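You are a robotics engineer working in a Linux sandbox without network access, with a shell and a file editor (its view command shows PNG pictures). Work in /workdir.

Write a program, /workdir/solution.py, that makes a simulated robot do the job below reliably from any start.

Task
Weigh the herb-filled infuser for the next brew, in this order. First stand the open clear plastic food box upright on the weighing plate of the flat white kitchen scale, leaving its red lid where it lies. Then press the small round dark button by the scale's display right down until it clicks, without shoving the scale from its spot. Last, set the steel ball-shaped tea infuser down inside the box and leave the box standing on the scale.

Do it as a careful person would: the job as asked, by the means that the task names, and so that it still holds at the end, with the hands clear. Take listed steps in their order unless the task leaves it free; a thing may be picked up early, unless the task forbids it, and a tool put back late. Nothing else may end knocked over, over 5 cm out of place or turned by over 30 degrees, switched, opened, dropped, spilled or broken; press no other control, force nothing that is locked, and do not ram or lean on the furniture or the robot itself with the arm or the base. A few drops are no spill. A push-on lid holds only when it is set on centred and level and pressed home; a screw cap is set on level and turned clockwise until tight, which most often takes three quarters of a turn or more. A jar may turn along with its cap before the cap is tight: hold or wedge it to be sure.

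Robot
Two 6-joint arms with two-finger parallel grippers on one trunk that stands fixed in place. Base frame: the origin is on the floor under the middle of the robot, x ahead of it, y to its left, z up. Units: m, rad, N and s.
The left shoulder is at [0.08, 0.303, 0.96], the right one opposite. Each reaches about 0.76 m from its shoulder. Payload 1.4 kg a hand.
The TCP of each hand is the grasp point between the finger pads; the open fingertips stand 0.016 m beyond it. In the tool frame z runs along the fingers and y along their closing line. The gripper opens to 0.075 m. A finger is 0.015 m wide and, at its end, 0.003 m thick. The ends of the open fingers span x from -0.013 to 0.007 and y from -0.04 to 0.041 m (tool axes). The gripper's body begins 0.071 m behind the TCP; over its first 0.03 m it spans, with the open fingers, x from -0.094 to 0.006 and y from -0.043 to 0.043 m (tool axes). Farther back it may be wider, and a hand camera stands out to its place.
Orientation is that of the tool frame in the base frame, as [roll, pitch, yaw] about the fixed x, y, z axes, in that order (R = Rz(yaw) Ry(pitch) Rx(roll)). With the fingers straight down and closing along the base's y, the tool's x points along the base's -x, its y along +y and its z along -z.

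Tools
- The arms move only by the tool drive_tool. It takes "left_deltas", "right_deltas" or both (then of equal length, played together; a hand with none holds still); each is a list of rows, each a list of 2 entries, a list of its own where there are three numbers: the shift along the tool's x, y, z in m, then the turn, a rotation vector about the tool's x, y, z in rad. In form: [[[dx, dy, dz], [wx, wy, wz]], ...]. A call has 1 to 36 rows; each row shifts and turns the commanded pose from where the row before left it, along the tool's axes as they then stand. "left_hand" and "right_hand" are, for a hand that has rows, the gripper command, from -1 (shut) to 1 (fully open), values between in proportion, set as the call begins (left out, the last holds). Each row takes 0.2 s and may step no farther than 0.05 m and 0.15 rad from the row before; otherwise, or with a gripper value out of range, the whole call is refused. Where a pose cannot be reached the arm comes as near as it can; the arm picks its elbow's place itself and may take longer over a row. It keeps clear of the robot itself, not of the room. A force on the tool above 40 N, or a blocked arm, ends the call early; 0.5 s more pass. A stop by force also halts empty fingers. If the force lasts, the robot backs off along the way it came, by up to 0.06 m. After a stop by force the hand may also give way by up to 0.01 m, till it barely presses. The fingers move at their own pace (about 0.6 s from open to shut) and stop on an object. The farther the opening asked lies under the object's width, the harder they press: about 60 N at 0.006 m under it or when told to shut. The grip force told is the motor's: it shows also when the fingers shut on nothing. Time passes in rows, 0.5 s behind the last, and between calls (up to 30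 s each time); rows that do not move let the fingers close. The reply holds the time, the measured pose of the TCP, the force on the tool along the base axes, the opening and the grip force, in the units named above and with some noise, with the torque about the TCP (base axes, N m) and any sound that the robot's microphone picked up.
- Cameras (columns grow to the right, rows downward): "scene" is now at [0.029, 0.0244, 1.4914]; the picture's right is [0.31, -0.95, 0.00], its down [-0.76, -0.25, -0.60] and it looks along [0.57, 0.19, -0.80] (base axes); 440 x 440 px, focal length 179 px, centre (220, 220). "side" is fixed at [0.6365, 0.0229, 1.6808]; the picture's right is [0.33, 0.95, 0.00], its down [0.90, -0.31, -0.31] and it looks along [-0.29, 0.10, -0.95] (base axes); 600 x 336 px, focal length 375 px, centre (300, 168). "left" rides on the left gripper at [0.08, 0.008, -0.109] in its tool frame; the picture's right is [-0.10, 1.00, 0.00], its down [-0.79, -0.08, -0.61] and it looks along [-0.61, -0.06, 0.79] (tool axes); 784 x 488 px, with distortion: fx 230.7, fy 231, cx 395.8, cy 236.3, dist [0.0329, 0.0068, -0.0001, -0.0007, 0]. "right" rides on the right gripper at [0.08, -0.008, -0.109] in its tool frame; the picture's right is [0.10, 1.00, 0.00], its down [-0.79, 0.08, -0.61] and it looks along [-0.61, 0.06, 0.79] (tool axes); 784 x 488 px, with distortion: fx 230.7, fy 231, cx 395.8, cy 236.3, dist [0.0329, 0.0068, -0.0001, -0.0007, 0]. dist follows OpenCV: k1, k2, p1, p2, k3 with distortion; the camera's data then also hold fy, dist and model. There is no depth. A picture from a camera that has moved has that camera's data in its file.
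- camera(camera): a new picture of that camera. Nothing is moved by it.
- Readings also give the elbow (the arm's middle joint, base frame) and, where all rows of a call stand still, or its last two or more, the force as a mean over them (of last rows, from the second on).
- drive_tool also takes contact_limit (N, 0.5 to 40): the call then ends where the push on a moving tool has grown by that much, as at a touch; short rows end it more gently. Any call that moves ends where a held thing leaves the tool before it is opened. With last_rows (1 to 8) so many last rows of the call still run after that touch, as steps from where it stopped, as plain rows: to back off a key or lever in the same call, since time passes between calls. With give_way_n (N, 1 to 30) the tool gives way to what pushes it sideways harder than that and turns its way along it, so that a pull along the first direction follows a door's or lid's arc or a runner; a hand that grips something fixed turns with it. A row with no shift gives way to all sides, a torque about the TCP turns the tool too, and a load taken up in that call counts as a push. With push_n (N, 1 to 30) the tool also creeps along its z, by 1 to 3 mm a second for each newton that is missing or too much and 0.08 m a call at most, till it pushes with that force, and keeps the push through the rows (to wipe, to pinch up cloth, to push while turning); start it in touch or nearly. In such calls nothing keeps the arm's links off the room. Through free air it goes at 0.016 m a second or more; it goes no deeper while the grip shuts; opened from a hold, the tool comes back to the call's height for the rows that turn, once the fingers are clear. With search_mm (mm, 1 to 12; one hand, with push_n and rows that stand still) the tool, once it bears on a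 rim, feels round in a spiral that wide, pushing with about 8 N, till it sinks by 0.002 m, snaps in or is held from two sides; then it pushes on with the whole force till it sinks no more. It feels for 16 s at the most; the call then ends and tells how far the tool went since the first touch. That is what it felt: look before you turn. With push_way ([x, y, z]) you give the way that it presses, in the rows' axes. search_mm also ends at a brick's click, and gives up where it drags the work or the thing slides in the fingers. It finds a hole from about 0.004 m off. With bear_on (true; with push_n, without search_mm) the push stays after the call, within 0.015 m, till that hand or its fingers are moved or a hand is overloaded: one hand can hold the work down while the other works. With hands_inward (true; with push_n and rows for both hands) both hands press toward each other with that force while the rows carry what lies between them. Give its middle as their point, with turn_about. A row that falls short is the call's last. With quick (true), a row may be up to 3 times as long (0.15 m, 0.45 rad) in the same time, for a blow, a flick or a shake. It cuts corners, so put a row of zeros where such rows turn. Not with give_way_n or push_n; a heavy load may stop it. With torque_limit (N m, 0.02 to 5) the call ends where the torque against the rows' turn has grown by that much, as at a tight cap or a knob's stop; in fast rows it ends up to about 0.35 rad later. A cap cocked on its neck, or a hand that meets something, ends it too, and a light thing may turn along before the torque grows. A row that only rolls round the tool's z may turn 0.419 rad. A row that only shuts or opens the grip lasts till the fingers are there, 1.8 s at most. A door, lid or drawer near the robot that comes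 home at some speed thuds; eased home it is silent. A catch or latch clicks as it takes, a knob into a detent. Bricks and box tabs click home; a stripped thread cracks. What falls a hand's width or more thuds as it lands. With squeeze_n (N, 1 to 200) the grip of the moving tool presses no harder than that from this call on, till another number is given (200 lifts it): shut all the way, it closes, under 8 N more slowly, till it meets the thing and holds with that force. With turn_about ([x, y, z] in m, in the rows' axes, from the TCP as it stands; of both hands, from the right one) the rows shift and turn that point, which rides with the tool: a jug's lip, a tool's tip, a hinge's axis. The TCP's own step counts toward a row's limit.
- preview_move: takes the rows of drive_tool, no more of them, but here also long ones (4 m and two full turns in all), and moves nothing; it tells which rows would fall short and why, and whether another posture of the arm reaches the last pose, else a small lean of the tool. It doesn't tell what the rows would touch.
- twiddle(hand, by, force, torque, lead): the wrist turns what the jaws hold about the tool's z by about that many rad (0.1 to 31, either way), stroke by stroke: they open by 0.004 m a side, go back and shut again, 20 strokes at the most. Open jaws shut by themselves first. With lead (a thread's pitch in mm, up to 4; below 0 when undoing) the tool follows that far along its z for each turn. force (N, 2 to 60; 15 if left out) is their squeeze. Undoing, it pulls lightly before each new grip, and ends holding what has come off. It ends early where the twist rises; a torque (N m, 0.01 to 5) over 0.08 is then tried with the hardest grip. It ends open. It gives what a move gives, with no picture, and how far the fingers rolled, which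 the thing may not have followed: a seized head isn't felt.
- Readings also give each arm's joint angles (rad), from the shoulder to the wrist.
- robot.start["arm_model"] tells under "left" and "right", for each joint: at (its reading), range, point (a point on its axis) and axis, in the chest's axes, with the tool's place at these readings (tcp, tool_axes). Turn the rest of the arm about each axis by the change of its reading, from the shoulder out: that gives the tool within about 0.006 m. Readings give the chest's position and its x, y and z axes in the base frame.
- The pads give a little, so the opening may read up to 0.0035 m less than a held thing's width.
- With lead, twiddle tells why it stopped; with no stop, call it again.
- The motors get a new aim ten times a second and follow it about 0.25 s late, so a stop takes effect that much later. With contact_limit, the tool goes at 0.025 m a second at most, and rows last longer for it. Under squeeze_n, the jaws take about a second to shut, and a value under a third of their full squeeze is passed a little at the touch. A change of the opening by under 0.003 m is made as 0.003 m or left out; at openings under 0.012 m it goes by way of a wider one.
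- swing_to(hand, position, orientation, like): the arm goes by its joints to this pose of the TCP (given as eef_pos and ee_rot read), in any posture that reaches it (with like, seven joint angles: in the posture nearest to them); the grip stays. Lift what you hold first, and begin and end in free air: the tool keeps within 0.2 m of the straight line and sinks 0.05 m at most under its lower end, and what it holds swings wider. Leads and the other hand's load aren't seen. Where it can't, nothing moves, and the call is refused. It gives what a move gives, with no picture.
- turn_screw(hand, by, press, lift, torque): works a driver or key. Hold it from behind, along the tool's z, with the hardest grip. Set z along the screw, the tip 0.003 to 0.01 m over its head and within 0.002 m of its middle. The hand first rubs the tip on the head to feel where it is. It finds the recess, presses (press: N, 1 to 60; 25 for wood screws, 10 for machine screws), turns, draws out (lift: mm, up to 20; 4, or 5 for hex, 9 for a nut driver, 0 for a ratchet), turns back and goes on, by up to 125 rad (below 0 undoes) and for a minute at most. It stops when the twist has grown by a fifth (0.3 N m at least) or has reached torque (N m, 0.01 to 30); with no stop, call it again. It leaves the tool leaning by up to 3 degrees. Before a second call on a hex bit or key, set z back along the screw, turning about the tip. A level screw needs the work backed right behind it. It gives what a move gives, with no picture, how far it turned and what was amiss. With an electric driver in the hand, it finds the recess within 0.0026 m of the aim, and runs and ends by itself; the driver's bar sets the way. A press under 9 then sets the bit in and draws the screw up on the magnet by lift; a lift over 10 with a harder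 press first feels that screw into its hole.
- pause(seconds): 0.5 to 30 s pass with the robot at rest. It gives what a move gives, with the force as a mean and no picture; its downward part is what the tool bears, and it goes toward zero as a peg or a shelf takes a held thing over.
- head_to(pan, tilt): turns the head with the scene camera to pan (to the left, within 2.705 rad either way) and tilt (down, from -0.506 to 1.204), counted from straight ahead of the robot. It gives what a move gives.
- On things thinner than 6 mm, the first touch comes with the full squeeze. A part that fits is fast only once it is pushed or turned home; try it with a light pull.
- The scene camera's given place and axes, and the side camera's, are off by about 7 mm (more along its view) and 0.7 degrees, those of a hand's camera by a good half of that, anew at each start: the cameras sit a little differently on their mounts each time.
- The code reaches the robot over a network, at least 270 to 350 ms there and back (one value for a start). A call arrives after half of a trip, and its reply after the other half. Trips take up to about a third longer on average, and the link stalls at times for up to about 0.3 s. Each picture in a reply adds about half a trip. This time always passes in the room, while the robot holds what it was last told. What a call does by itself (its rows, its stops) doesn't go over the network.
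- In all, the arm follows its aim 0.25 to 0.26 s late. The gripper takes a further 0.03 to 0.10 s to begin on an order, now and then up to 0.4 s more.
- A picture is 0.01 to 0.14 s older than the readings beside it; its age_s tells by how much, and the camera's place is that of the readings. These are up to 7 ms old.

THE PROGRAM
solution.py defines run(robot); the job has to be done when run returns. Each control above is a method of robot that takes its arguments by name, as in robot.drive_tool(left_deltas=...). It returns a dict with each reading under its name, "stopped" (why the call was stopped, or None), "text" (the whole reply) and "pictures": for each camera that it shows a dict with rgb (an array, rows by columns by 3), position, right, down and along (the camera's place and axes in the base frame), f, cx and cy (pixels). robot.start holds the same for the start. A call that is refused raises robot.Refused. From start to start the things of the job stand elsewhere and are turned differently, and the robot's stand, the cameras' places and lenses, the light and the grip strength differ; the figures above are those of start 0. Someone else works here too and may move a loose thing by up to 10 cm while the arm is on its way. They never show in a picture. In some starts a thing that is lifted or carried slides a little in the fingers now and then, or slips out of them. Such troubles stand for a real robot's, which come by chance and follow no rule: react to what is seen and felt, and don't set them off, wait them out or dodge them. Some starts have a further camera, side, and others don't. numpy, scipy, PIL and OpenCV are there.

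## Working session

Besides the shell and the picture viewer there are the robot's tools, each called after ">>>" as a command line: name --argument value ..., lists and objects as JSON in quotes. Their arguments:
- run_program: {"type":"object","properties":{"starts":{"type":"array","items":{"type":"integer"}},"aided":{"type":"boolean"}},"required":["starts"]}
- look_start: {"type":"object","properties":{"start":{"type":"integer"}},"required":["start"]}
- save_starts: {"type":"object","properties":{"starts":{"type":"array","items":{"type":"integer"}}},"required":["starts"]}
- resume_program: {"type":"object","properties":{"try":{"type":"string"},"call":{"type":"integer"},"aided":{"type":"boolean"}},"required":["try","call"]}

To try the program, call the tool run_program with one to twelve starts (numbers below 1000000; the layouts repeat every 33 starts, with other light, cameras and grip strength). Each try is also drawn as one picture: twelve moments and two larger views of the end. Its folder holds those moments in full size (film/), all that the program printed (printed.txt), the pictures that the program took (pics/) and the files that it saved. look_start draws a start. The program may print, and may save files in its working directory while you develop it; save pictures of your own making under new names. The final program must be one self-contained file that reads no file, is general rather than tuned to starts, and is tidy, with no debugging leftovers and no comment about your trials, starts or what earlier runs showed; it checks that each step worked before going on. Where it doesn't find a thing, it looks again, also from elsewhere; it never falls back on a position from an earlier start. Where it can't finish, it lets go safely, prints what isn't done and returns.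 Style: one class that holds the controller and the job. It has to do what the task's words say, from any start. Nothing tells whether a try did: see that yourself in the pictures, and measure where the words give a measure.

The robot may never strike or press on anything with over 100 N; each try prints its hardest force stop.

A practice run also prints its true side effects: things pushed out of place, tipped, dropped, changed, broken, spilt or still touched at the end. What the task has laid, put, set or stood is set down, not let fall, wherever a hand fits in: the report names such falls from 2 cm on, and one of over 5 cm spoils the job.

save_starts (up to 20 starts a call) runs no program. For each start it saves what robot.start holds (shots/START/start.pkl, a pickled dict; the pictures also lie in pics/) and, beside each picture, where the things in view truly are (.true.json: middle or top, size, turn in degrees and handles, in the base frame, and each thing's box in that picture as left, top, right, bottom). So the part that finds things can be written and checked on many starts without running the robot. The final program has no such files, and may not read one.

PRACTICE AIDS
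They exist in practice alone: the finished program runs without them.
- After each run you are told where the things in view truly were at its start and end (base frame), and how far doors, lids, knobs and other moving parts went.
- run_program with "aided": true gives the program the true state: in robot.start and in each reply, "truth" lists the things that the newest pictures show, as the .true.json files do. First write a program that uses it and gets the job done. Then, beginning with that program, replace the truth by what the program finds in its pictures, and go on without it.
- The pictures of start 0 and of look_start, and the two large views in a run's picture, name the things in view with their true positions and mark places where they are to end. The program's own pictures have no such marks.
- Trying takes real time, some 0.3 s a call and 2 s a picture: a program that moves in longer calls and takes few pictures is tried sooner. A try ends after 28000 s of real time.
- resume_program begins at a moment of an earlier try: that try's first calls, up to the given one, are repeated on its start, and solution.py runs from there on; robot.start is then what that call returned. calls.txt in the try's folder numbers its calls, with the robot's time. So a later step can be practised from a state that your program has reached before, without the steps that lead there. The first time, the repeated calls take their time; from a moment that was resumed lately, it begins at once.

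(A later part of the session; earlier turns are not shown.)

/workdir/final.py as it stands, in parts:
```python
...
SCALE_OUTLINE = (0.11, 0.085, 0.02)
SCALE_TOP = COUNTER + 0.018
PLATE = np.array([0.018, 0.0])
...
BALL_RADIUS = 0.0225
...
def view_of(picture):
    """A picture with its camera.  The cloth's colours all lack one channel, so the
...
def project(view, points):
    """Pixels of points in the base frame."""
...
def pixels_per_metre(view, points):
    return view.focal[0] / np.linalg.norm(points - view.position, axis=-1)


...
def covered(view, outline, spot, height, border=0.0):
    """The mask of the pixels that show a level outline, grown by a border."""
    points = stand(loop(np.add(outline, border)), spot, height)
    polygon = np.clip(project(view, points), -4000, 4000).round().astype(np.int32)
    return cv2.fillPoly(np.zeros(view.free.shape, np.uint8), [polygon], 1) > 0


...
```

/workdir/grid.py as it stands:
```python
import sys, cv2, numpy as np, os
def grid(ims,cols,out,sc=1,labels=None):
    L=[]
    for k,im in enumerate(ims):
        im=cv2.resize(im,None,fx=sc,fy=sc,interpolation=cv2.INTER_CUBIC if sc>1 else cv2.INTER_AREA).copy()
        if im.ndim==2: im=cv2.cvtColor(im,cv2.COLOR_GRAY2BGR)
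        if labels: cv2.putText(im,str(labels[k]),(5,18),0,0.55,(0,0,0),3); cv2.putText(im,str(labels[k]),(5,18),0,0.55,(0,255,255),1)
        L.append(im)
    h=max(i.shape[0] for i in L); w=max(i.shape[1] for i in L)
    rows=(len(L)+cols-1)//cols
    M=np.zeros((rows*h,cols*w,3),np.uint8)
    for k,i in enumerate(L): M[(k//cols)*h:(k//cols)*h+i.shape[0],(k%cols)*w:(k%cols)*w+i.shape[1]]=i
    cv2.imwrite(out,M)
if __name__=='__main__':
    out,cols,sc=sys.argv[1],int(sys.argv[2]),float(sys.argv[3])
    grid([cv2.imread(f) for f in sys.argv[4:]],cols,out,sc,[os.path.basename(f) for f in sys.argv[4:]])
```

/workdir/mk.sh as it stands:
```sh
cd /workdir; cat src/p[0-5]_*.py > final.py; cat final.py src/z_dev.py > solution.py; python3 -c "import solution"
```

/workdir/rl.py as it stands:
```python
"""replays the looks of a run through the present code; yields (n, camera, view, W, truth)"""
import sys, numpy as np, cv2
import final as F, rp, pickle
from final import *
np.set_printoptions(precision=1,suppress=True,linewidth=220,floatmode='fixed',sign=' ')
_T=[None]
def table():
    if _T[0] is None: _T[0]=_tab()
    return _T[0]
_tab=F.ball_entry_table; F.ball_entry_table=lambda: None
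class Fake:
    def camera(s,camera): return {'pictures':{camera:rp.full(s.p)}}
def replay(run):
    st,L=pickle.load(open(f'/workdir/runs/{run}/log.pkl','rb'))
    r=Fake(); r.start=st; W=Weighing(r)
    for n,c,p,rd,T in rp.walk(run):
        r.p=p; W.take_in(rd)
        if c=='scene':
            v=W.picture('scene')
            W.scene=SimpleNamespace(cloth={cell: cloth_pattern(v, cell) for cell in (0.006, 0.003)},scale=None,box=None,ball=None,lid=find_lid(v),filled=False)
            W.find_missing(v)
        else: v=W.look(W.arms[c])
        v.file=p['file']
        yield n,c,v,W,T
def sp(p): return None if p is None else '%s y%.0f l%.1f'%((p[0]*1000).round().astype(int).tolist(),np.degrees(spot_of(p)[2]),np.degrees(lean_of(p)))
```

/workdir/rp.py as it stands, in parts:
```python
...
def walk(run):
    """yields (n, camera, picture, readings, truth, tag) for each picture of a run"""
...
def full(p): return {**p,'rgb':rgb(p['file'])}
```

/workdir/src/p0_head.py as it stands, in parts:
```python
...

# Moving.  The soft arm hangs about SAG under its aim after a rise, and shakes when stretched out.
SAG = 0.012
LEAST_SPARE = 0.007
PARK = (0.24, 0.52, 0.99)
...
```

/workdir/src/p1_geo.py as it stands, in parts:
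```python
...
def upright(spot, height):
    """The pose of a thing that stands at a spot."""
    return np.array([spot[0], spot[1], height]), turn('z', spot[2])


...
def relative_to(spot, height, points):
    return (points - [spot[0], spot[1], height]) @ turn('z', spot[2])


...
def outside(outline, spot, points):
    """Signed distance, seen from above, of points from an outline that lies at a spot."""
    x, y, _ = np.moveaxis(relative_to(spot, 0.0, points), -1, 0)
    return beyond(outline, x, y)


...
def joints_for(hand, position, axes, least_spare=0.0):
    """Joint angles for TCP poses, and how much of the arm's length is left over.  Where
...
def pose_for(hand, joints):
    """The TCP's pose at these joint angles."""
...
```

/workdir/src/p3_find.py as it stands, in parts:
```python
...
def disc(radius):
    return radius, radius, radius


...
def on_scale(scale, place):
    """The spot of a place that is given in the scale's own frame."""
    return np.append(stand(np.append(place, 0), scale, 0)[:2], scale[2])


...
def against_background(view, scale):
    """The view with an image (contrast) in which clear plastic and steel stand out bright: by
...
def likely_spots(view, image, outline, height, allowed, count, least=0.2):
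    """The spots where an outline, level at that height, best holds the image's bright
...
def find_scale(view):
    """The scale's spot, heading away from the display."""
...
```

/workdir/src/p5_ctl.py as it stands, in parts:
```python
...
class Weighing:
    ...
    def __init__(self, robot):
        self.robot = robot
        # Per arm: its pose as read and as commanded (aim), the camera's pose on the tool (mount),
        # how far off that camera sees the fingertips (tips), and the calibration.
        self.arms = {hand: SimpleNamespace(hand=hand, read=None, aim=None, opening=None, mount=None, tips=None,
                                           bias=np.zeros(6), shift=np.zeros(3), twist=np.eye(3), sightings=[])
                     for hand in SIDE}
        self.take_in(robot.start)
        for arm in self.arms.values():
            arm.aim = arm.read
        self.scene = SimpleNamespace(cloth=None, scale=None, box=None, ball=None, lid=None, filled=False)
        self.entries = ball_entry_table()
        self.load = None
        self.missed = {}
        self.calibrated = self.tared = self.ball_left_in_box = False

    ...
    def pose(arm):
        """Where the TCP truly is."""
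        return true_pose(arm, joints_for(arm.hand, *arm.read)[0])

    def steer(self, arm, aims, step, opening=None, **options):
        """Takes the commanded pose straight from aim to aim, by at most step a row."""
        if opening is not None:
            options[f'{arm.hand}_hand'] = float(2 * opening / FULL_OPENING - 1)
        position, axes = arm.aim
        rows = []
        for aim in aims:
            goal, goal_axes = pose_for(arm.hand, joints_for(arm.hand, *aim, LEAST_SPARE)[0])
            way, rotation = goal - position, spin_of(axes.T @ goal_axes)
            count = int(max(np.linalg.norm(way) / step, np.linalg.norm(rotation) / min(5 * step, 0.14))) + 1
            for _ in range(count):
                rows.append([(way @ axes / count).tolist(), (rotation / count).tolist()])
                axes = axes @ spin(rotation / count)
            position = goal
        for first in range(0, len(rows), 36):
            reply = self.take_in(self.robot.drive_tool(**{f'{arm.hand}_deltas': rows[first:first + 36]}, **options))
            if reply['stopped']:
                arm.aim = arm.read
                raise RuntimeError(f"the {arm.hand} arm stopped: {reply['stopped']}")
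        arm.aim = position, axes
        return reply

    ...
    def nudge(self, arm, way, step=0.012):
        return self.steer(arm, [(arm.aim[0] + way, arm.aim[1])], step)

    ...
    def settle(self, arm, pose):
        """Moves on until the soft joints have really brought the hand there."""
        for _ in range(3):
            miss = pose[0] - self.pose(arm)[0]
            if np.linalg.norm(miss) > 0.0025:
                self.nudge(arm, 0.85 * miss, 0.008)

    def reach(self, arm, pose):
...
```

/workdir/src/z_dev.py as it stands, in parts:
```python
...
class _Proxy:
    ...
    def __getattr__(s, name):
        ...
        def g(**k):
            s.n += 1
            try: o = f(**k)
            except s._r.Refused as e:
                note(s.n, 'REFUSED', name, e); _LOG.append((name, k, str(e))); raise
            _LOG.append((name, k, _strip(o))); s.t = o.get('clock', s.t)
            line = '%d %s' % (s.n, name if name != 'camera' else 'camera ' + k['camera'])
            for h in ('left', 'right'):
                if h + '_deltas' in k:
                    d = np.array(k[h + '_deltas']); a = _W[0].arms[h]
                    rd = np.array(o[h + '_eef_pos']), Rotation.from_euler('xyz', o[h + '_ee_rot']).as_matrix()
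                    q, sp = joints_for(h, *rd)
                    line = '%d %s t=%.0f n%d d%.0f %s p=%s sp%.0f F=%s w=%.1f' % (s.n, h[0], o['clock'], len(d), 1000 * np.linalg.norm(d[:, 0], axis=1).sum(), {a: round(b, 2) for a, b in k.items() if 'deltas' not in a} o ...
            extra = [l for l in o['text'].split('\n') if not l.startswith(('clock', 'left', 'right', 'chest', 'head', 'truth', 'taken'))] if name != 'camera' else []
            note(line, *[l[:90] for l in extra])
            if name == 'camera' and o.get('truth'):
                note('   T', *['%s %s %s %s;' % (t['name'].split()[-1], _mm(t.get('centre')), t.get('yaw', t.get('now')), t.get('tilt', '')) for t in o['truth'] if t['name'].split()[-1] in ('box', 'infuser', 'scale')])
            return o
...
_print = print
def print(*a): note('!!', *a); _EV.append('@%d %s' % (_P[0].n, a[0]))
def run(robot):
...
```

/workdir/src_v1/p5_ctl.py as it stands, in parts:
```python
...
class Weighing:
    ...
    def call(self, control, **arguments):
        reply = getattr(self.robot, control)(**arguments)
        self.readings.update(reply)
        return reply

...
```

```bash
cd /workdir && python3 - <<'E'
p='src/p5_ctl.py'; s=open(p).read()
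s=s.replace('''        # Per arm: its pose as read and as commanded (aim), the camera's pose on the tool (mount),
        # how far off that camera sees the fingertips (tips), and the calibration.
        self.arms = {hand: SimpleNamespace(hand=hand, read=None, aim=None, opening=None, mount=None, tips=None,
                                           bias=np.zeros(6), shift=np.zeros(3), twist=np.eye(3), sightings=[])
''','''        # Per arm: its pose as read and as commanded (aim), how far the shoulder trails its aim (play), the
        # camera's pose on the tool (mount), how far off it sees the fingertips (tips), and the calibration.
        self.arms = {hand: SimpleNamespace(hand=hand, read=None, aim=None, play=0.0, opening=None, mount=None, tips=None,
                                           bias=np.zeros(6), shift=np.zeros(3), twist=np.eye(3), sightings=[])
''')
s=s.replace('''            goal, goal_axes = pose_for(arm.hand, joints_for(arm.hand, *aim, LEAST_SPARE)[0])
''','''            joints = joints_for(arm.hand, *aim, LEAST_SPARE)[0]
            arm.play = np.clip(arm.play + joints[1] - joints_for(arm.hand, position, axes)[0][1], -PLAY, PLAY)
            goal, goal_axes = pose_for(arm.hand, joints)
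''')
s=s.replace('''        """Moves on until the soft joints have really brought the hand there."""
        for _ in range(3):
            miss = pose[0] - self.pose(arm)[0]
            if np.linalg.norm(miss) > 0.0025:
                self.nudge(arm, 0.85 * miss, 0.008)
''','''        """Moves on until the soft joints have really brought the hand there.  A shoulder that
        has to turn back is also given its play."""
        for _ in range(3):
            miss = pose[0] - self.pose(arm)[0]
            if np.linalg.norm(miss) > 0.0025:
                joints = joints_for(arm.hand, arm.aim[0] + 0.85 * miss, arm.aim[1], LEAST_SPARE)[0]
                change = joints[1] - joints_for(arm.hand, *arm.aim)[0][1]
                joints[1] += (np.sign(change) * PLAY - arm.play) * min(abs(change) / 0.005, 1)
                self.steer(arm, [pose_for(arm.hand, joints)], 0.012)
''')
open(p,'w').write(s)
p='src/p0_head.py'; s=open(p).read()
s=s.replace('''# Moving.  The soft arm hangs about SAG under its aim after a rise, and shakes when stretched out.
SAG = 0.012
''','''# Moving.  The soft arm hangs about SAG under its aim after a rise, its shoulder trails by
# up to PLAY either way, and it shakes when stretched out.
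SAG = 0.012
PLAY = 0.012
''')
open(p,'w').write(s)
p='src/z_dev.py'; s=open(p).read()
s=s.replace("""F=%s w=%.1f' %""","""F=%s w=%.1f/%.0f' %""").replace("""1000 * o[h + '_gripper_width'])
""","""1000 * o[h + '_gripper_width'], o[h + '_finger_force'])
""")
s=s.replace("""_EV.append('@%d %s' % (_P[0].n, a[0]))""","""_EV.append('@%d %s' % (_P[0].n, a[0].replace('Trouble: ', '!').split('; the commanded')[0]))""")
open(p,'w').write(s)
E
sh mk.sh
```

```text
(no output)
```

>>> run_program --starts '[2,3,4,5,7,8,10,12,13,14,16,18]' --aided true

```text
start 2: the program ran to its end; ended at 167 s after 87 calls; force stops 0; side effects: none; picture: runs/012_start2/film.png
truly, at the start (base frame, m): food box middle [0.46, 0.292, 0.732], turned 106.0 degrees; kitchen scale pan top [0.577, 0.022, 0.72], turned -66.0 degrees; kitchen scale tare button middle [0.505, -0.07, 0.721], slid to -0.0 (shut 0.0, open 0.002); steel tea infuser middle [0.63, -0.257, 0.72], turned -126.0 degrees; kitchen scale middle [0.561, 0.015, 0.711], turned -66.0 degrees
truly, at the end (base frame, m): food box middle [0.577, 0.021, 0.75], turned 120.0 degrees; kitchen scale pan top [0.577, 0.022, 0.72], turned -66.0 degrees; kitchen scale tare button middle [0.505, -0.07, 0.721], slid to -0.0 (shut 0.0, open 0.002); steel tea infuser middle [0.587, 0.027, 0.743], turned -100.0 degrees; kitchen scale middle [0.561, 0.015, 0.711], turned -66.0 degrees
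truly, parts that move: kitchen scale tare button slides from 0 (shut) to 2 (open) mm: -0 at the start, -0 to 2 on the way, -0 at the end; second counter drawer slides from 0 (shut) to 415 (open) mm: 0 at the start, 0 to 0 on the way, 0 at the end; left stock cupboard door turns from 0 (shut) to 108 (open) degrees: 0 at the start, 0 to 0 on the way, 0 at the end
calls 87 t 167 cpu 19 | BOX-l c1, BALL-r c0

start 3: the program ran to its end; ended at 168 s after 86 calls; force stops 0; side effects: none; picture: runs/012_start3/film.png
truly, at the start (base frame, m): food box middle [0.641, 0.235, 0.732], turned -151.0 degrees; kitchen scale pan top [0.593, -0.105, 0.72], turned -79.0 degrees; kitchen scale tare button middle [0.502, -0.179, 0.721], slid to -0.0 (shut 0.0, open 0.002); steel tea infuser middle [0.632, -0.336, 0.72], turned -171.0 degrees; kitchen scale middle [0.575, -0.108, 0.711], turned -79.0 degrees
truly, at the end (base frame, m): food box middle [0.595, -0.106, 0.75], turned 121.0 degrees; kitchen scale pan top [0.593, -0.105, 0.72], turned -79.0 degrees; kitchen scale tare button middle [0.502, -0.179, 0.721], slid to -0.0 (shut 0.0, open 0.002); steel tea infuser middle [0.599, -0.103, 0.742], turned -149.0 degrees; kitchen scale middle [0.575, -0.108, 0.711], turned -79.0 degrees
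truly, parts that move: kitchen scale tare button slides from 0 (shut) to 2 (open) mm: -0 at the start, -0 to 2 on the way, -0 at the end; top counter drawer slides from 0 (shut) to 415 (open) mm: 0 at the start, 0 to 0 on the way, 0 at the end; second counter drawer slides from 0 (shut) to 415 (open) mm: 0 at the start, 0 to 0 on the way, 0 at the end; left stock cupboard door turns from 0 (shut) to 108 (open) degrees: 0 at the start, 0 to 0 on the way, 0 at the end; right stock cupboard door turns from 0 (shut) to 108 (open) degrees: 0 at the start, 0 to 0 on the way, 0 at the end
calls 86 t 168 cpu 19 | BOX-l c3, BALL-r c0

start 4: the program ran to its end; ended at 165 s after 89 calls; force stops 0; side effects: none; picture: runs/012_start4/film.png
truly, at the start (base frame, m): food box middle [0.594, 0.335, 0.732], turned -158.0 degrees; kitchen scale pan top [0.531, -0.012, 0.72], turned -50.0 degrees; kitchen scale tare button middle [0.486, -0.12, 0.721], slid to -0.0 (shut 0.0, open 0.002); steel tea infuser middle [0.471, -0.268, 0.72], turned 69.0 degrees; kitchen scale middle [0.517, -0.023, 0.711], turned -50.0 degrees; blue bottle cap middle [0.455, 0.924, 0.862], turned -70.0 degrees; barrel plug middle [0.543, 0.768, 0.707], turned -65.0 degrees; water bottle middle [0.455, 0.924, 0.783], turned -70.0 degrees
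truly, at the end (base frame, m): food box middle [0.532, -0.015, 0.75], turned 160.0 degrees; kitchen scale pan top [0.531, -0.012, 0.72], turned -50.0 degrees; kitchen scale tare button middle [0.486, -0.12, 0.721], slid to -0.0 (shut 0.0, open 0.002); steel tea infuser middle [0.532, -0.009, 0.743], turned 121.0 degrees; kitchen scale middle [0.517, -0.023, 0.711], turned -50.0 degrees
truly, parts that move: kitchen scale tare button slides from 0 (shut) to 2 (open) mm: -0 at the start, -0 to 2 on the way, -0 at the end; top counter drawer slides from 0 (shut) to 415 (open) mm: 0 at the start, 0 to 0 on the way, 0 at the end; second counter drawer slides from 0 (shut) to 415 (open) mm: 0 at the start, 0 to 0 on the way, 0 at the end; third counter drawer slides from 0 (shut) to 415 (open) mm: 0 at the start, 0 to 0 on the way, 0 at the end; left stock cupboard door turns from 0 (shut) to 108 (open) degrees: 0 at the start, 0 to 0 on the way, 0 at the end; right stock cupboard door turns from 0 (shut) to 108 (open) degrees: 0 at the start, 0 to 0 on the way, 0 at the end
calls 89 t 164 cpu 19 | BOX-l c0, BALL-r c0

start 5: the program ran to its end; ended at 159 s after 89 calls; force stops 0; side effects: none; picture: runs/012_start5/film.png
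truly, at the start (base frame, m): food box middle [0.476, 0.39, 0.732], turned -145.0 degrees; kitchen scale pan top [0.509, 0.081, 0.72], turned -106.0 degrees; kitchen scale tare button middle [0.394, 0.057, 0.721], slid to -0.0 (shut 0.0, open 0.002); steel tea infuser middle [0.469, -0.15, 0.72], turned 43.0 degrees; kitchen scale middle [0.492, 0.086, 0.711], turned -106.0 degrees; blue bottle cap middle [0.456, 0.974, 0.862], turned -70.0 degrees
truly, at the end (base frame, m): food box middle [0.511, 0.074, 0.75], turned 129.0 degrees; kitchen scale pan top [0.509, 0.081, 0.72], turned -106.0 degrees; kitchen scale tare button middle [0.394, 0.057, 0.721], slid to -0.0 (shut 0.0, open 0.002); steel tea infuser middle [0.521, 0.081, 0.743], turned 54.0 degrees; kitchen scale middle [0.492, 0.086, 0.711], turned -106.0 degrees
truly, parts that move: kitchen scale tare button slides from 0 (shut) to 2 (open) mm: -0 at the start, -0 to 2 on the way, -0 at the end; top counter drawer slides from 0 (shut) to 415 (open) mm: 0 at the start, 0 to 0 on the way, 0 at the end; second counter drawer slides from 0 (shut) to 415 (open) mm: 0 at the start, 0 to 0 on the way, 0 at the end; third counter drawer slides from 0 (shut) to 415 (open) mm: 0 at the start, 0 to 0 on the way, 0 at the end; left stock cupboard door turns from 0 (shut) to 108 (open) degrees: 0 at the start, 0 to 0 on the way, 0 at the end
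calls 89 t 158 cpu 19 | BOX-l c0, BALL-r c0

start 7: the program ran to its end; ended at 171 s after 88 calls; force stops 0; side effects: none; picture: runs/012_start7/film.png
truly, at the start (base frame, m): food box middle [0.414, 0.236, 0.732], turned -121.0 degrees; kitchen scale pan top [0.514, -0.031, 0.72], turned -79.0 degrees; kitchen scale tare button middle [0.422, -0.104, 0.721], slid to -0.0 (shut 0.0, open 0.002); steel tea infuser middle [0.63, -0.282, 0.72], turned 166.0 degrees; kitchen scale middle [0.496, -0.034, 0.711], turned -79.0 degrees
truly, at the end (base frame, m): food box middle [0.515, -0.035, 0.75], turned 90.0 degrees; kitchen scale pan top [0.514, -0.031, 0.72], turned -79.0 degrees; kitchen scale tare button middle [0.422, -0.104, 0.721], slid to -0.0 (shut 0.0, open 0.002); steel tea infuser middle [0.519, -0.036, 0.742], turned 154.0 degrees; kitchen scale middle [0.496, -0.034, 0.711], turned -79.0 degrees; blue bottle cap middle [0.456, 0.874, 0.862], turned -70.0 degrees
truly, parts that move: kitchen scale tare button slides from 0 (shut) to 2 (open) mm: -0 at the start, -0 to 2 on the way, -0 at the end; second counter drawer slides from 0 (shut) to 415 (open) mm: 0 at the start, 0 to 0 on the way, 0 at the end; left stock cupboard door turns from 0 (shut) to 108 (open) degrees: 0 at the start, 0 to 0 on the way, 0 at the end
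calls 88 t 170 cpu 19 | BOX-l c0, BALL-r c0

start 8: the program ran to its end; ended at 218 s after 118 calls; force stops 0; side effects: none; picture: runs/012_start8/film.png
truly, at the start (base frame, m): food box middle [0.603, 0.186, 0.732], turned 75.0 degrees; kitchen scale pan top [0.568, -0.019, 0.72], turned -98.0 degrees; kitchen scale tare button middle [0.457, -0.058, 0.721], slid to -0.0 (shut 0.0, open 0.002); steel tea infuser middle [0.521, -0.222, 0.72], turned 64.0 degrees; kitchen scale middle [0.55, -0.016, 0.711], turned -98.0 degrees
truly, at the end (base frame, m): food box middle [0.571, -0.021, 0.75], turned -31.0 degrees; kitchen scale pan top [0.568, -0.019, 0.72], turned -98.0 degrees; kitchen scale tare button middle [0.457, -0.058, 0.721], slid to -0.0 (shut 0.0, open 0.002); steel tea infuser middle [0.577, -0.012, 0.742], turned 108.0 degrees; kitchen scale middle [0.55, -0.016, 0.711], turned -98.0 degrees
truly, parts that move: kitchen scale tare button slides from 0 (shut) to 2 (open) mm: -0 at the start, -0 to 2 on the way, -0 at the end; top counter drawer slides from 0 (shut) to 415 (open) mm: 0 at the start, 0 to 0 on the way, 0 at the end; second counter drawer slides from 0 (shut) to 415 (open) mm: 0 at the start, 0 to 0 on the way, 0 at the end; left stock cupboard door turns from 0 (shut) to 108 (open) degrees: 0 at the start, 0 to 0 on the way, 0 at the end
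calls 118 t 217 cpu 22 | BOX-l c0, BALL-r c0, miss-box@76, @76 !the box is not where it was seen., BALL-r c0

start 10: the program ran to its end; ended at 252 s after 135 calls; force stops 0; side effects: none; picture: runs/012_start10/film.png
truly, at the start (base frame, m): food box middle [0.438, 0.203, 0.732], turned -163.0 degrees; kitchen scale pan top [0.598, -0.051, 0.72], turned -94.0 degrees; kitchen scale tare button middle [0.491, -0.1, 0.721], slid to -0.0 (shut 0.0, open 0.002); steel tea infuser middle [0.43, -0.203, 0.72], turned -134.0 degrees; kitchen scale middle [0.58, -0.05, 0.711], turned -94.0 degrees
truly, at the end (base frame, m): food box middle [0.601, -0.047, 0.75], turned 149.0 degrees; kitchen scale pan top [0.598, -0.051, 0.72], turned -94.0 degrees; kitchen scale tare button middle [0.491, -0.1, 0.721], slid to -0.0 (shut 0.0, open 0.002); steel tea infuser middle [0.604, -0.038, 0.743], turned -114.0 degrees; kitchen scale middle [0.58, -0.05, 0.711], turned -94.0 degrees
truly, parts that move: kitchen scale tare button slides from 0 (shut) to 2 (open) mm: -0 at the start, -0 to 2 on the way, -0 at the end; left stock cupboard door turns from 0 (shut) to 108 (open) degrees: 0 at the start, 0 to 0 on the way, 0 at the end
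calls 135 t 251 cpu 27 | BOX-r c1, miss-scale@31, miss-scale@36, @36 !the scale is not where it was seen., BOX-r c1, miss-scale@69, BALL-r c0, miss-ball@97, @97 !the infuser is not where it was seen., BALL-r c0

start 12: the program ran to its end; ended at 181 s after 90 calls; force stops 0; side effects: none; picture: runs/012_start12/film.png
truly, at the start (base frame, m): food box middle [0.491, 0.258, 0.732], turned 94.0 degrees; kitchen scale pan top [0.617, 0.016, 0.72], turned -90.0 degrees; kitchen scale tare button middle [0.513, -0.039, 0.721], slid to -0.0 (shut 0.0, open 0.002); steel tea infuser middle [0.468, -0.122, 0.72], turned -147.0 degrees; kitchen scale middle [0.599, 0.016, 0.711], turned -90.0 degrees
truly, at the end (base frame, m): food box middle [0.611, 0.01, 0.75], turned 119.0 degrees; kitchen scale pan top [0.617, 0.016, 0.72], turned -90.0 degrees; kitchen scale tare button middle [0.513, -0.039, 0.721], slid to -0.0 (shut 0.0, open 0.002); steel tea infuser middle [0.621, 0.018, 0.746], turned -142.0 degrees; kitchen scale middle [0.599, 0.016, 0.711], turned -90.0 degrees
truly, parts that move: kitchen scale tare button slides from 0 (shut) to 2 (open) mm: -0 at the start, -0 to 2 on the way, -0 at the end; top counter drawer slides from 0 (shut) to 415 (open) mm: 0 at the start, 0 to 0 on the way, 0 at the end; second counter drawer slides from 0 (shut) to 415 (open) mm: 0 at the start, 0 to 0 on the way, 0 at the end; left stock cupboard door turns from 0 (shut) to 108 (open) degrees: 0 at the start, 0 to 0 on the way, 0 at the end
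calls 90 t 161 cpu 34 | BOX-l c2, BALL-r c1, BALL-r c42, @82 !the infuser cannot be brought to the box., BALL-r c42, @83 !the infuser cannot be brought to the box., BALL-r c43, @84 !the infuser cannot be brought to the box., BALL-r c43, @85 !the infuser cannot be brought to the box., BALL-r c43, @86 !the infuser cannot be brought to the box., BALL-r c43, @87 !the infuser cannot be brought to the box., BALL-r c43, @88 !the infuser cannot be brought to the box., BALL-r c44, @89 !the infuser cannot be brought to the box., @90 Not done: set the infuser in the box.

start 13: the program ran to its end; ended at 171 s after 90 calls; force stops 0; side effects: none; picture: runs/012_start13/film.png
truly, at the start (base frame, m): food box middle [0.659, 0.249, 0.732], turned 174.0 degrees; kitchen scale pan top [0.601, 0.017, 0.72], turned -108.0 degrees; kitchen scale tare button middle [0.485, -0.002, 0.721], slid to -0.0 (shut 0.0, open 0.002); steel tea infuser middle [0.547, -0.279, 0.72], turned 140.0 degrees; kitchen scale middle [0.584, 0.023, 0.711], turned -108.0 degrees
truly, at the end (base frame, m): food box middle [0.601, 0.013, 0.75], turned 121.0 degrees; kitchen scale pan top [0.601, 0.017, 0.72], turned -108.0 degrees; kitchen scale tare button middle [0.485, -0.002, 0.721], slid to -0.0 (shut 0.0, open 0.002); steel tea infuser middle [0.609, 0.015, 0.743], turned 167.0 degrees; kitchen scale middle [0.584, 0.023, 0.711], turned -108.0 degrees
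truly, parts that move: kitchen scale tare button slides from 0 (shut) to 2 (open) mm: -0 at the start, -0 to 2 on the way, -0 at the end; top counter drawer slides from 0 (shut) to 415 (open) mm: 0 at the start, 0 to 0 on the way, 0 at the end; second counter drawer slides from 0 (shut) to 415 (open) mm: 0 at the start, 0 to 0 on the way, 0 at the end; left stock cupboard door turns from 0 (shut) to 108 (open) degrees: 0 at the start, 0 to 0 on the way, 0 at the end; right stock cupboard door turns from 0 (shut) to 108 (open) degrees: 0 at the start, 0 to 0 on the way, 0 at the end
calls 90 t 170 cpu 19 | BOX-l c1, BALL-r c1

start 14: the program ran to its end; ended at 157 s after 85 calls; force stops 0; side effects: none; picture: runs/012_start14/film.png
truly, at the start (base frame, m): food box middle [0.576, 0.274, 0.732], turned 11.0 degrees; kitchen scale pan top [0.533, -0.015, 0.72], turned -78.0 degrees; kitchen scale tare button middle [0.443, -0.091, 0.721], slid to -0.0 (shut 0.0, open 0.002); steel tea infuser middle [0.455, -0.167, 0.72], turned 20.0 degrees; kitchen scale middle [0.515, -0.019, 0.711], turned -78.0 degrees; blue bottle cap middle [0.505, 0.924, 0.862], turned -70.0 degrees; barrel plug middle [0.593, 0.768, 0.707], turned -65.0 degrees
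truly, at the end (base frame, m): food box middle [0.538, -0.021, 0.75], turned -70.0 degrees; kitchen scale pan top [0.533, -0.015, 0.72], turned -78.0 degrees; kitchen scale tare button middle [0.443, -0.091, 0.721], slid to -0.0 (shut 0.0, open 0.002); steel tea infuser middle [0.543, -0.019, 0.743], turned -36.0 degrees; kitchen scale middle [0.515, -0.019, 0.711], turned -78.0 degrees
truly, parts that move: kitchen scale tare button slides from 0 (shut) to 2 (open) mm: -0 at the start, -0 to 2 on the way, -0 at the end; second counter drawer slides from 0 (shut) to 415 (open) mm: 0 at the start, 0 to 0 on the way, 0 at the end; left stock cupboard door turns from 0 (shut) to 108 (open) degrees: 0 at the start, 0 to 0 on the way, 0 at the end
calls 85 t 156 cpu 18 | BOX-l c0, unloc@30, unloc@33, BALL-r c0

start 16: the program ran to its end; ended at 164 s after 87 calls; force stops 0; side effects: none; picture: runs/012_start16/film.png
truly, at the start (base frame, m): food box middle [0.558, 0.234, 0.732], turned 149.0 degrees; kitchen scale pan top [0.618, 0.05, 0.72], turned -90.0 degrees; kitchen scale tare button middle [0.514, -0.005, 0.721], slid to -0.0 (shut 0.0, open 0.002); steel tea infuser middle [0.478, -0.281, 0.72], turned -134.0 degrees; kitchen scale middle [0.6, 0.05, 0.711], turned -90.0 degrees
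truly, at the end (base frame, m): food box middle [0.611, 0.048, 0.75], turned 120.0 degrees; kitchen scale pan top [0.618, 0.05, 0.72], turned -90.0 degrees; kitchen scale tare button middle [0.514, -0.005, 0.721], slid to -0.0 (shut 0.0, open 0.002); steel tea infuser middle [0.619, 0.053, 0.743], turned -106.0 degrees; kitchen scale middle [0.6, 0.05, 0.711], turned -90.0 degrees
truly, parts that move: kitchen scale tare button slides from 0 (shut) to 2 (open) mm: -0 at the start, -0 to 2 on the way, -0 at the end; left stock cupboard door turns from 0 (shut) to 108 (open) degrees: 0 at the start, 0 to 0 on the way, 0 at the end; top counter drawer slides from 0 (shut) to 415 (open) mm: 0 at the start, 0 to 0 on the way, 0 at the end; right stock cupboard door turns from 0 (shut) to 108 (open) degrees: 0 at the start, 0 to 0 on the way, 0 at the end
calls 87 t 164 cpu 19 | BOX-l c4, BALL-r c3

start 18: the program ran to its end; ended at 162 s after 83 calls; force stops 0; side effects: none; picture: runs/012_start18/film.png
truly, at the start (base frame, m): food box middle [0.416, 0.216, 0.732], turned -102.0 degrees; kitchen scale pan top [0.566, -0.031, 0.72], turned -107.0 degrees; kitchen scale tare button middle [0.451, -0.053, 0.721], slid to -0.0 (shut 0.0, open 0.002); steel tea infuser middle [0.587, -0.207, 0.72], turned 125.0 degrees; kitchen scale middle [0.549, -0.026, 0.711], turned -107.0 degrees
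truly, at the end (base frame, m): food box middle [0.566, -0.035, 0.75], turned -60.0 degrees; kitchen scale pan top [0.566, -0.031, 0.72], turned -107.0 degrees; kitchen scale tare button middle [0.451, -0.053, 0.721], slid to -0.0 (shut 0.0, open 0.002); steel tea infuser middle [0.578, -0.032, 0.743], turned 139.0 degrees; kitchen scale middle [0.549, -0.026, 0.711], turned -107.0 degrees
truly, parts that move: kitchen scale tare button slides from 0 (shut) to 2 (open) mm: -0 at the start, -0 to 2 on the way, -0 at the end; top counter drawer slides from 0 (shut) to 415 (open) mm: 0 at the start, 0 to 0 on the way, 0 at the end; second counter drawer slides from 0 (shut) to 415 (open) mm: 0 at the start, 0 to 0 on the way, 0 at the end; left stock cupboard door turns from 0 (shut) to 108 (open) degrees: 0 at the start, 0 to 0 on the way, 0 at the end
calls 83 t 161 cpu 19 | BOX-l c0, unloc@18, BALL-r c0
```

```bash
cd /workdir && grep -A5 -E '^(73|76) camera' runs/012_start8/trace.txt | cut -c1-170; echo; grep -A4 -E '^(31|36|69) camera' runs/012_start10/trace.txt | cut -c1-170; echo; sed -n '/^72 /,/^83 /p' runs/012_start12/trace.txt | cut -c1-170
cat > pk.py <<'E'
import sys,rp,cv2
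from grid import grid
# pk.py out cols scale run:call[:crop] ...
ims=[];lab=[]
for a in sys.argv[4:]:
    r,n,*c=a.split(':')
    for m,cam,p,rd,T in rp.walk(r):
        if m==int(n):
            im=cv2.imread(p['file'])
            if c: x0,y0,x1,y1=map(int,c[0].split(',')); im=cv2.resize(im[y0:y1,x0:x1],(784,488),interpolation=cv2.INTER_CUBIC)
            ims.append(im); lab.append(a)
grid(ims,int(sys.argv[2]),sys.argv[1],float(sys.argv[3]),lab)
E
python3 pk.py /tmp/a.png 2 0.8 012_start8:76 012_start10:36 012_start12:82:160,140,280,215 012_start10:69
```

```text
76 camera right
   T box [570, -21, 750] -31.0 0; infuser [575, -17, 809] 115.0 18; scale [550, -16, 711] -98.0 0;
   # located [2, -2, -3] [ 0.2 -0.   0.3]
   # box None s0.92 m0.65 s0.92 m0.65
!! Trouble: the box is not where it was seen.
77 r t=149 n3 d29  p=[569, -22, 835] t36 sp32 F=[11, 5, -1] w=43.9/25

31 camera right
   T box [594, -47, 795] 150.0 3; infuser [430, -203, 720] -134.0 0; scale [580, -50, 711] -94.0 0;
   # located [1, 2, 4] [ 0.4 -0.2 -0. ]
   # scale None s0.24 m0.98
32 r t=75 n2 d13  p=[585, -66, 804] t40 sp52 F=[1, 1, 1] w=6.4/32
--
36 camera right
   T box [595, -51, 771] 150.0 4; infuser [430, -203, 720] -134.0 0; scale [580, -50, 711] -94.0 0;
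   # located [-1, 0, -1] [-0.1  0.1  0.1]
   # scale None s0.21 m0.86
!! Trouble: the scale is not where it was seen.
--
69 camera right
   T box [597, -48, 776] 150.0 3; infuser [430, -203, 720] -134.0 0; scale [580, -50, 711] -94.0 0;
   # located [0, 1, 0] [ 0.  -0.   0.1]
   # scale None s0.22 m0.94
   # goal scale [589, -66, 770] t40

72 r t=143 n1 d6  p=[603, 37, 815] t42 sp14 F=[-9, -5, 1] w=43.6/25
73 camera right
   T box [608, 9, 750] 119.0 0; infuser [620, 17, 815] -142.0 24; scale [599, 16, 711] -90.0 0;
   # located [0, -1, 0] [0.1 0.1 0.1]
   # box [600, 33, 717] y120 l0.5 s0.90 m0.95 s0.90 m0.95
   # goal box [604, 35, 744] t42
74 r t=146 n4 d41  p=[601, 35, 775] t43 sp23 F=[7, 3, -1] w=43.6/26
75 r t=147 n1 d6  p=[603, 36, 768] t42 sp21 F=[-10, -7, 2] w=43.6/26
76 r t=149 n2 d21  p=[603, 35, 747] t42 sp20 F=[-7, -5, 2] w=43.6/26
77 r t=150 n1 d3  p=[605, 36, 746] t42 sp19 F=[-11, -7, 3] w=43.6/26
78 r t=151 n1 d0 {'right_hand': 0.44} p=[607, 37, 747] t42 sp17 F=[-6, -4, 1] w=53.6/0
79 r t=153 n8 d92  p=[603, 35, 817] t41 sp10 F=[0, -1, -2] w=53.6/0
80 r t=155 n2 d15  p=[602, 34, 834] t41 sp9 F=[4, 3, -2] w=53.6/0
81 r t=161 n27 d776 {'right_hand': 1.0} p=[228, -506, 982] t3 sp109 F=[0, 1, -1] w=74.6/0
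82 camera scene
   T box [611, 10, 750] 119.0 0; infuser [621, 18, 746] -142.0 23; scale [599, 16, 711] -90.0 0;
   # scale [587, 38, 720] y0 l0.0 s1.00 m0.98
   # BOX [595, 34, 720] y117 l0.0 s1.00 m0.65 s0.42 m0.95 s0.40 m0.94
   # ball [639, 33, 720] y0 l0.0 
   # PLAN ball right c42.5 pick [633, 31, 742] t50 end [598, 36, 753] t42
!! Trouble: the infuser cannot be brought to the box.
83 camera scene
```

View /tmp/a.png

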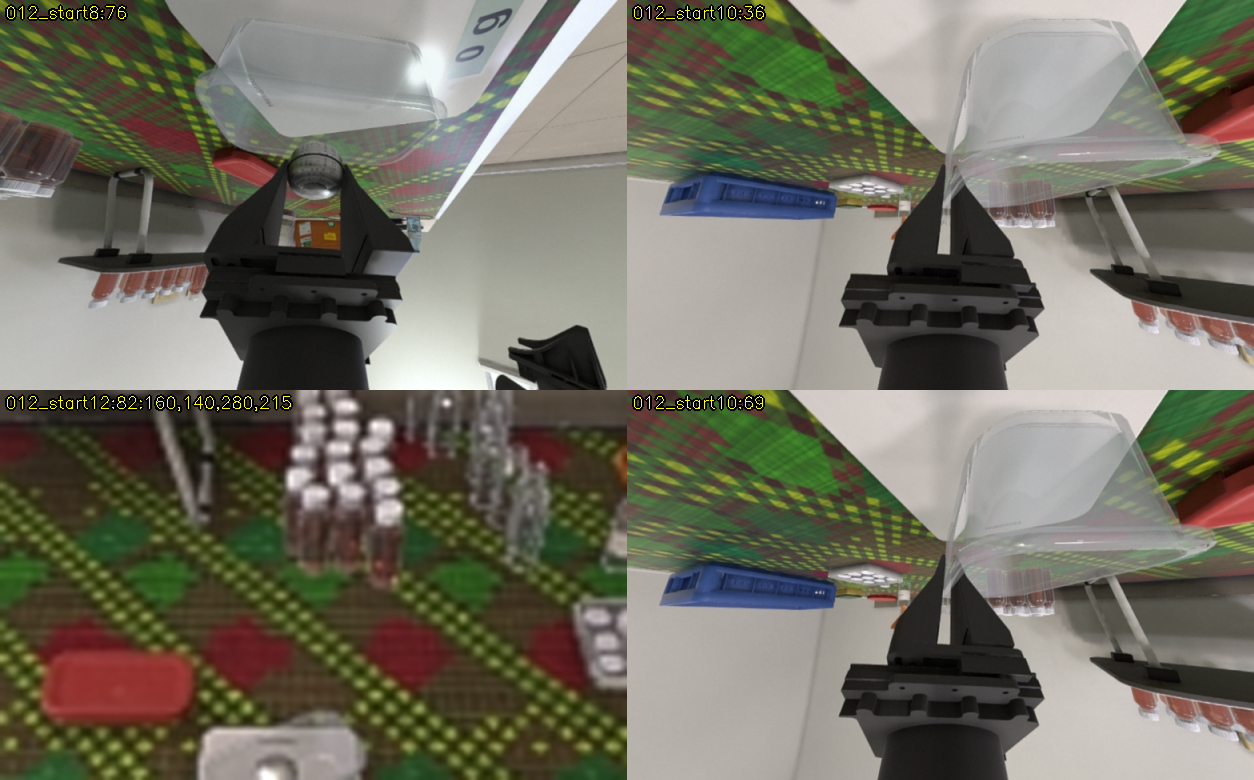

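```bash
cd /workdir && cat > t2.py <<'E'
from rl import *
import glob,os
from grid import grid
ims=[];lab=[]
for run in sorted(glob.glob('runs/01[02]_*'))+['runs/009_start0']:
    run=os.path.basename(run)
    P=[x for x in rp.walk(run) if x[1]=='scene'][-1]
    v=view_of(rp.full(P[2])); sc=find_scale(v)
    c=project(v,upright(on_scale(sc,PLATE),.74)[0]).round().astype(int)
    w=against_background(v,sc)
    cr=lambda im: cv2.resize(im[c[1]-18:c[1]+18,c[0]-22:c[0]+22],None,fx=5,fy=5,interpolation=cv2.INTER_NEAREST)
    ims.append(cr(v.rgb[...,::-1].astype(np.uint8))); lab.append(run[9:])
grid(ims,5,'/tmp/a.png',1,lab)
E
python3 t2.py
```

```text
(no output)
```

View /tmp/a.png

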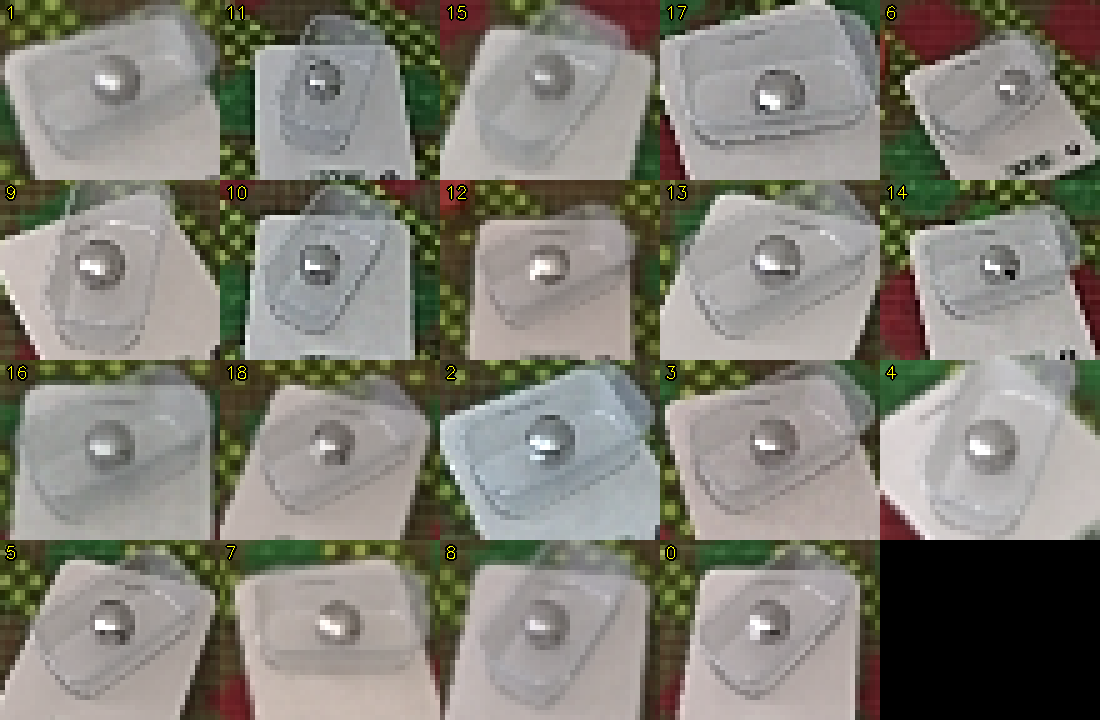

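```bash
cd /workdir && cat > t3.py <<'E'
from rl import *
import glob,os
from grid import grid
def feature(view,scale,mode):
    if mode==0:
        dark = np.clip((view.contrast - 0.45) / 0.15, 0, 1) * view.top * view.free
        size = 2 * max(1, round(0.005 * pixels_per_metre(view, upright(scale, SCALE_TOP)[0]))) + 1
        for operation in (cv2.MORPH_CLOSE, cv2.MORPH_OPEN):
            dark = cv2.morphologyEx(dark, operation, cv2.getStructuringElement(cv2.MORPH_ELLIPSE, (size, size)))
        return dark
    top=view.top&(view.free>0)
    ppm=pixels_per_metre(view, upright(scale, SCALE_TOP)[0])
    level=np.where(top,view.pale,np.median(view.pale[top])).astype(np.uint8)
    back=cv2.medianBlur(level,2*round(0.04*ppm)+1).astype(np.float32)
    dev=np.abs(level/back-1)*top
    lo,hi={1:(0.03,0.15),2:(0.05,0.2),3:(0.03,0.25),4:(0.05,0.3)}[mode]
    return np.clip((dev-lo)/(hi-lo),0,1).astype(np.float32)
def score(view,img,scale):
    allowed=lambda p: outside(SCALE_OUTLINE, scale, p) < -0.005
    lo,hi=0,1
    for _ in range(7):
        m=(lo+hi)/2; s=likely_spots(view,img,disc(BALL_RADIUS),SCALE_TOP+0.022,allowed,1,m)
        if s: lo=m; best=s[0]
        else: hi=m
    return lo,(best if lo>0 else None)
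R={m:([],[],[]) for m in range(5)}
for run in sorted(glob.glob('runs/01[02]_*'))+['runs/009_start0']:
    run=os.path.basename(run)
    for n,c,p,rd,T in [x for x in rp.walk(run) if x[1]=='scene'][1:6]+[x for x in rp.walk(run) if x[1]=='scene'][-1:]:
        v=view_of(rp.full(p)); sc=find_scale(v); w=against_background(v,sc)
        tb=np.array(T['steel tea infuser']['centre'])-T['kitchen scale']['centre']; pos=np.linalg.norm(tb[:2])<.07
        for m in R:
            s,b=score(w,feature(w,sc,m),sc)
            R[m][pos*1].append(s)
            if pos: R[m][2].append(1000*np.linalg.norm(b[:2]-sc[:2]-tb[:2]))
for m in R: print(m,'neg max',np.sort(R[m][0])[-4:]*100,'pos min',np.sort(R[m][1])[:6]*100,'err',np.sort(R[m][2])[-6:])
E
python3 t3.py
```

```text
0 neg max [  6.2  11.7  20.3  21.9] pos min [ 36.7  36.7  37.5  46.9  46.9  53.9] err [  8.7  16.4  16.4  30.8  30.8  30.9]
1 neg max [ 57.8  57.8  60.2  62.5] pos min [ 61.7  62.5  62.5  68.8  68.8  68.8] err [   9.6    9.7    9.7  119.3  148.0  148.0]
2 neg max [ 47.7  49.2  50.0  50.8] pos min [ 66.4  68.0  68.0  68.8  68.8  69.5] err [ 5.1  5.1  6.0  6.0  9.7  9.7]
3 neg max [ 40.6  41.4  43.0  46.9] pos min [ 60.2  63.3  63.3  64.1  64.1  64.8] err [ 6.0  6.1  6.1  6.1  9.7  9.7]
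4 neg max [ 32.8  33.6  35.2  37.5] pos min [ 57.8  60.2  60.2  60.2  60.2  61.7] err [ 5.4  5.4  6.0  6.0  6.0  6.0]
```

```bash
cd /workdir && python3 - <<'E'
s=open('t3.py').read()
s=s.replace("""    lo,hi={1:(0.03,0.15),2:(0.05,0.2),3:(0.03,0.25),4:(0.05,0.3)}[mode]
    return np.clip((dev-lo)/(hi-lo),0,1).astype(np.float32)""","""    lo,hi,er={1:(0.05,0.3,1),2:(0.08,0.3,0),3:(0.08,0.3,1),4:(0.1,0.25,1)}[mode]
    if er: dev=dev*covered(view,SCALE_OUTLINE,scale,SCALE_TOP,-0.006-2/ppm)
    return np.clip((dev-lo)/(hi-lo),0,1).astype(np.float32)""")
s=s.replace("            R[m][pos*1].append(s)\n","            R[m][pos*1].append(s)\n            if m==2 and not pos and s>.24: print(run,n,s,relative_to(sc,0,np.r_[b[:2],0])*1000)\n")
open('t3.py','w').write(s)
E
python3 t3.py
```

```text
010_start11 13 0.328125 [ 78.8   6.5   0.0]
010_start6 16 0.2578125 [ 79.1   6.4   0.0]
010_start6 34 0.25 [79.2 -7.1  0.0]
010_start6 82 0.3203125 [-14.2  78.0   0.0]
010_start6 96 0.3125 [-14.2  77.9   0.0]
010_start6 123 0.296875 [-14.1  78.0   0.0]
012_start12 39 0.25 [  3.5 -71.4   0.0]
012_start12 57 0.2578125 [  3.4 -71.5   0.0]
012_start16 39 0.25 [ 16.6 -76.6   0.0]
012_start16 57 0.265625 [ 16.6 -76.7   0.0]
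0 neg max [  6.2  11.7  20.3  21.9] pos min [ 36.7  36.7  37.5  46.9  46.9  53.9] err [  8.7  16.4  16.4  30.8  30.8  30.9]
1 neg max [ 25.0  25.0  25.0  26.6] pos min [ 60.2  60.2  60.2  60.2  60.9  61.7] err [ 5.4  5.4  6.0  6.0  6.0  6.0]
2 neg max [ 29.7  31.2  32.0  32.8] pos min [ 57.8  58.6  58.6  59.4  59.4  60.9] err [ 5.4  5.4  6.0  6.0  6.0  6.0]
3 neg max [ 21.9  23.4  24.2  25.8] pos min [ 58.6  58.6  59.4  59.4  60.2  60.9] err [ 5.4  5.4  6.0  6.0  6.0  6.0]
4 neg max [ 22.7  28.9  30.5  31.2] pos min [ 63.3  63.3  64.1  64.1  64.1  64.8] err [ 5.1  5.1  5.9  5.9  6.0  6.0]
```

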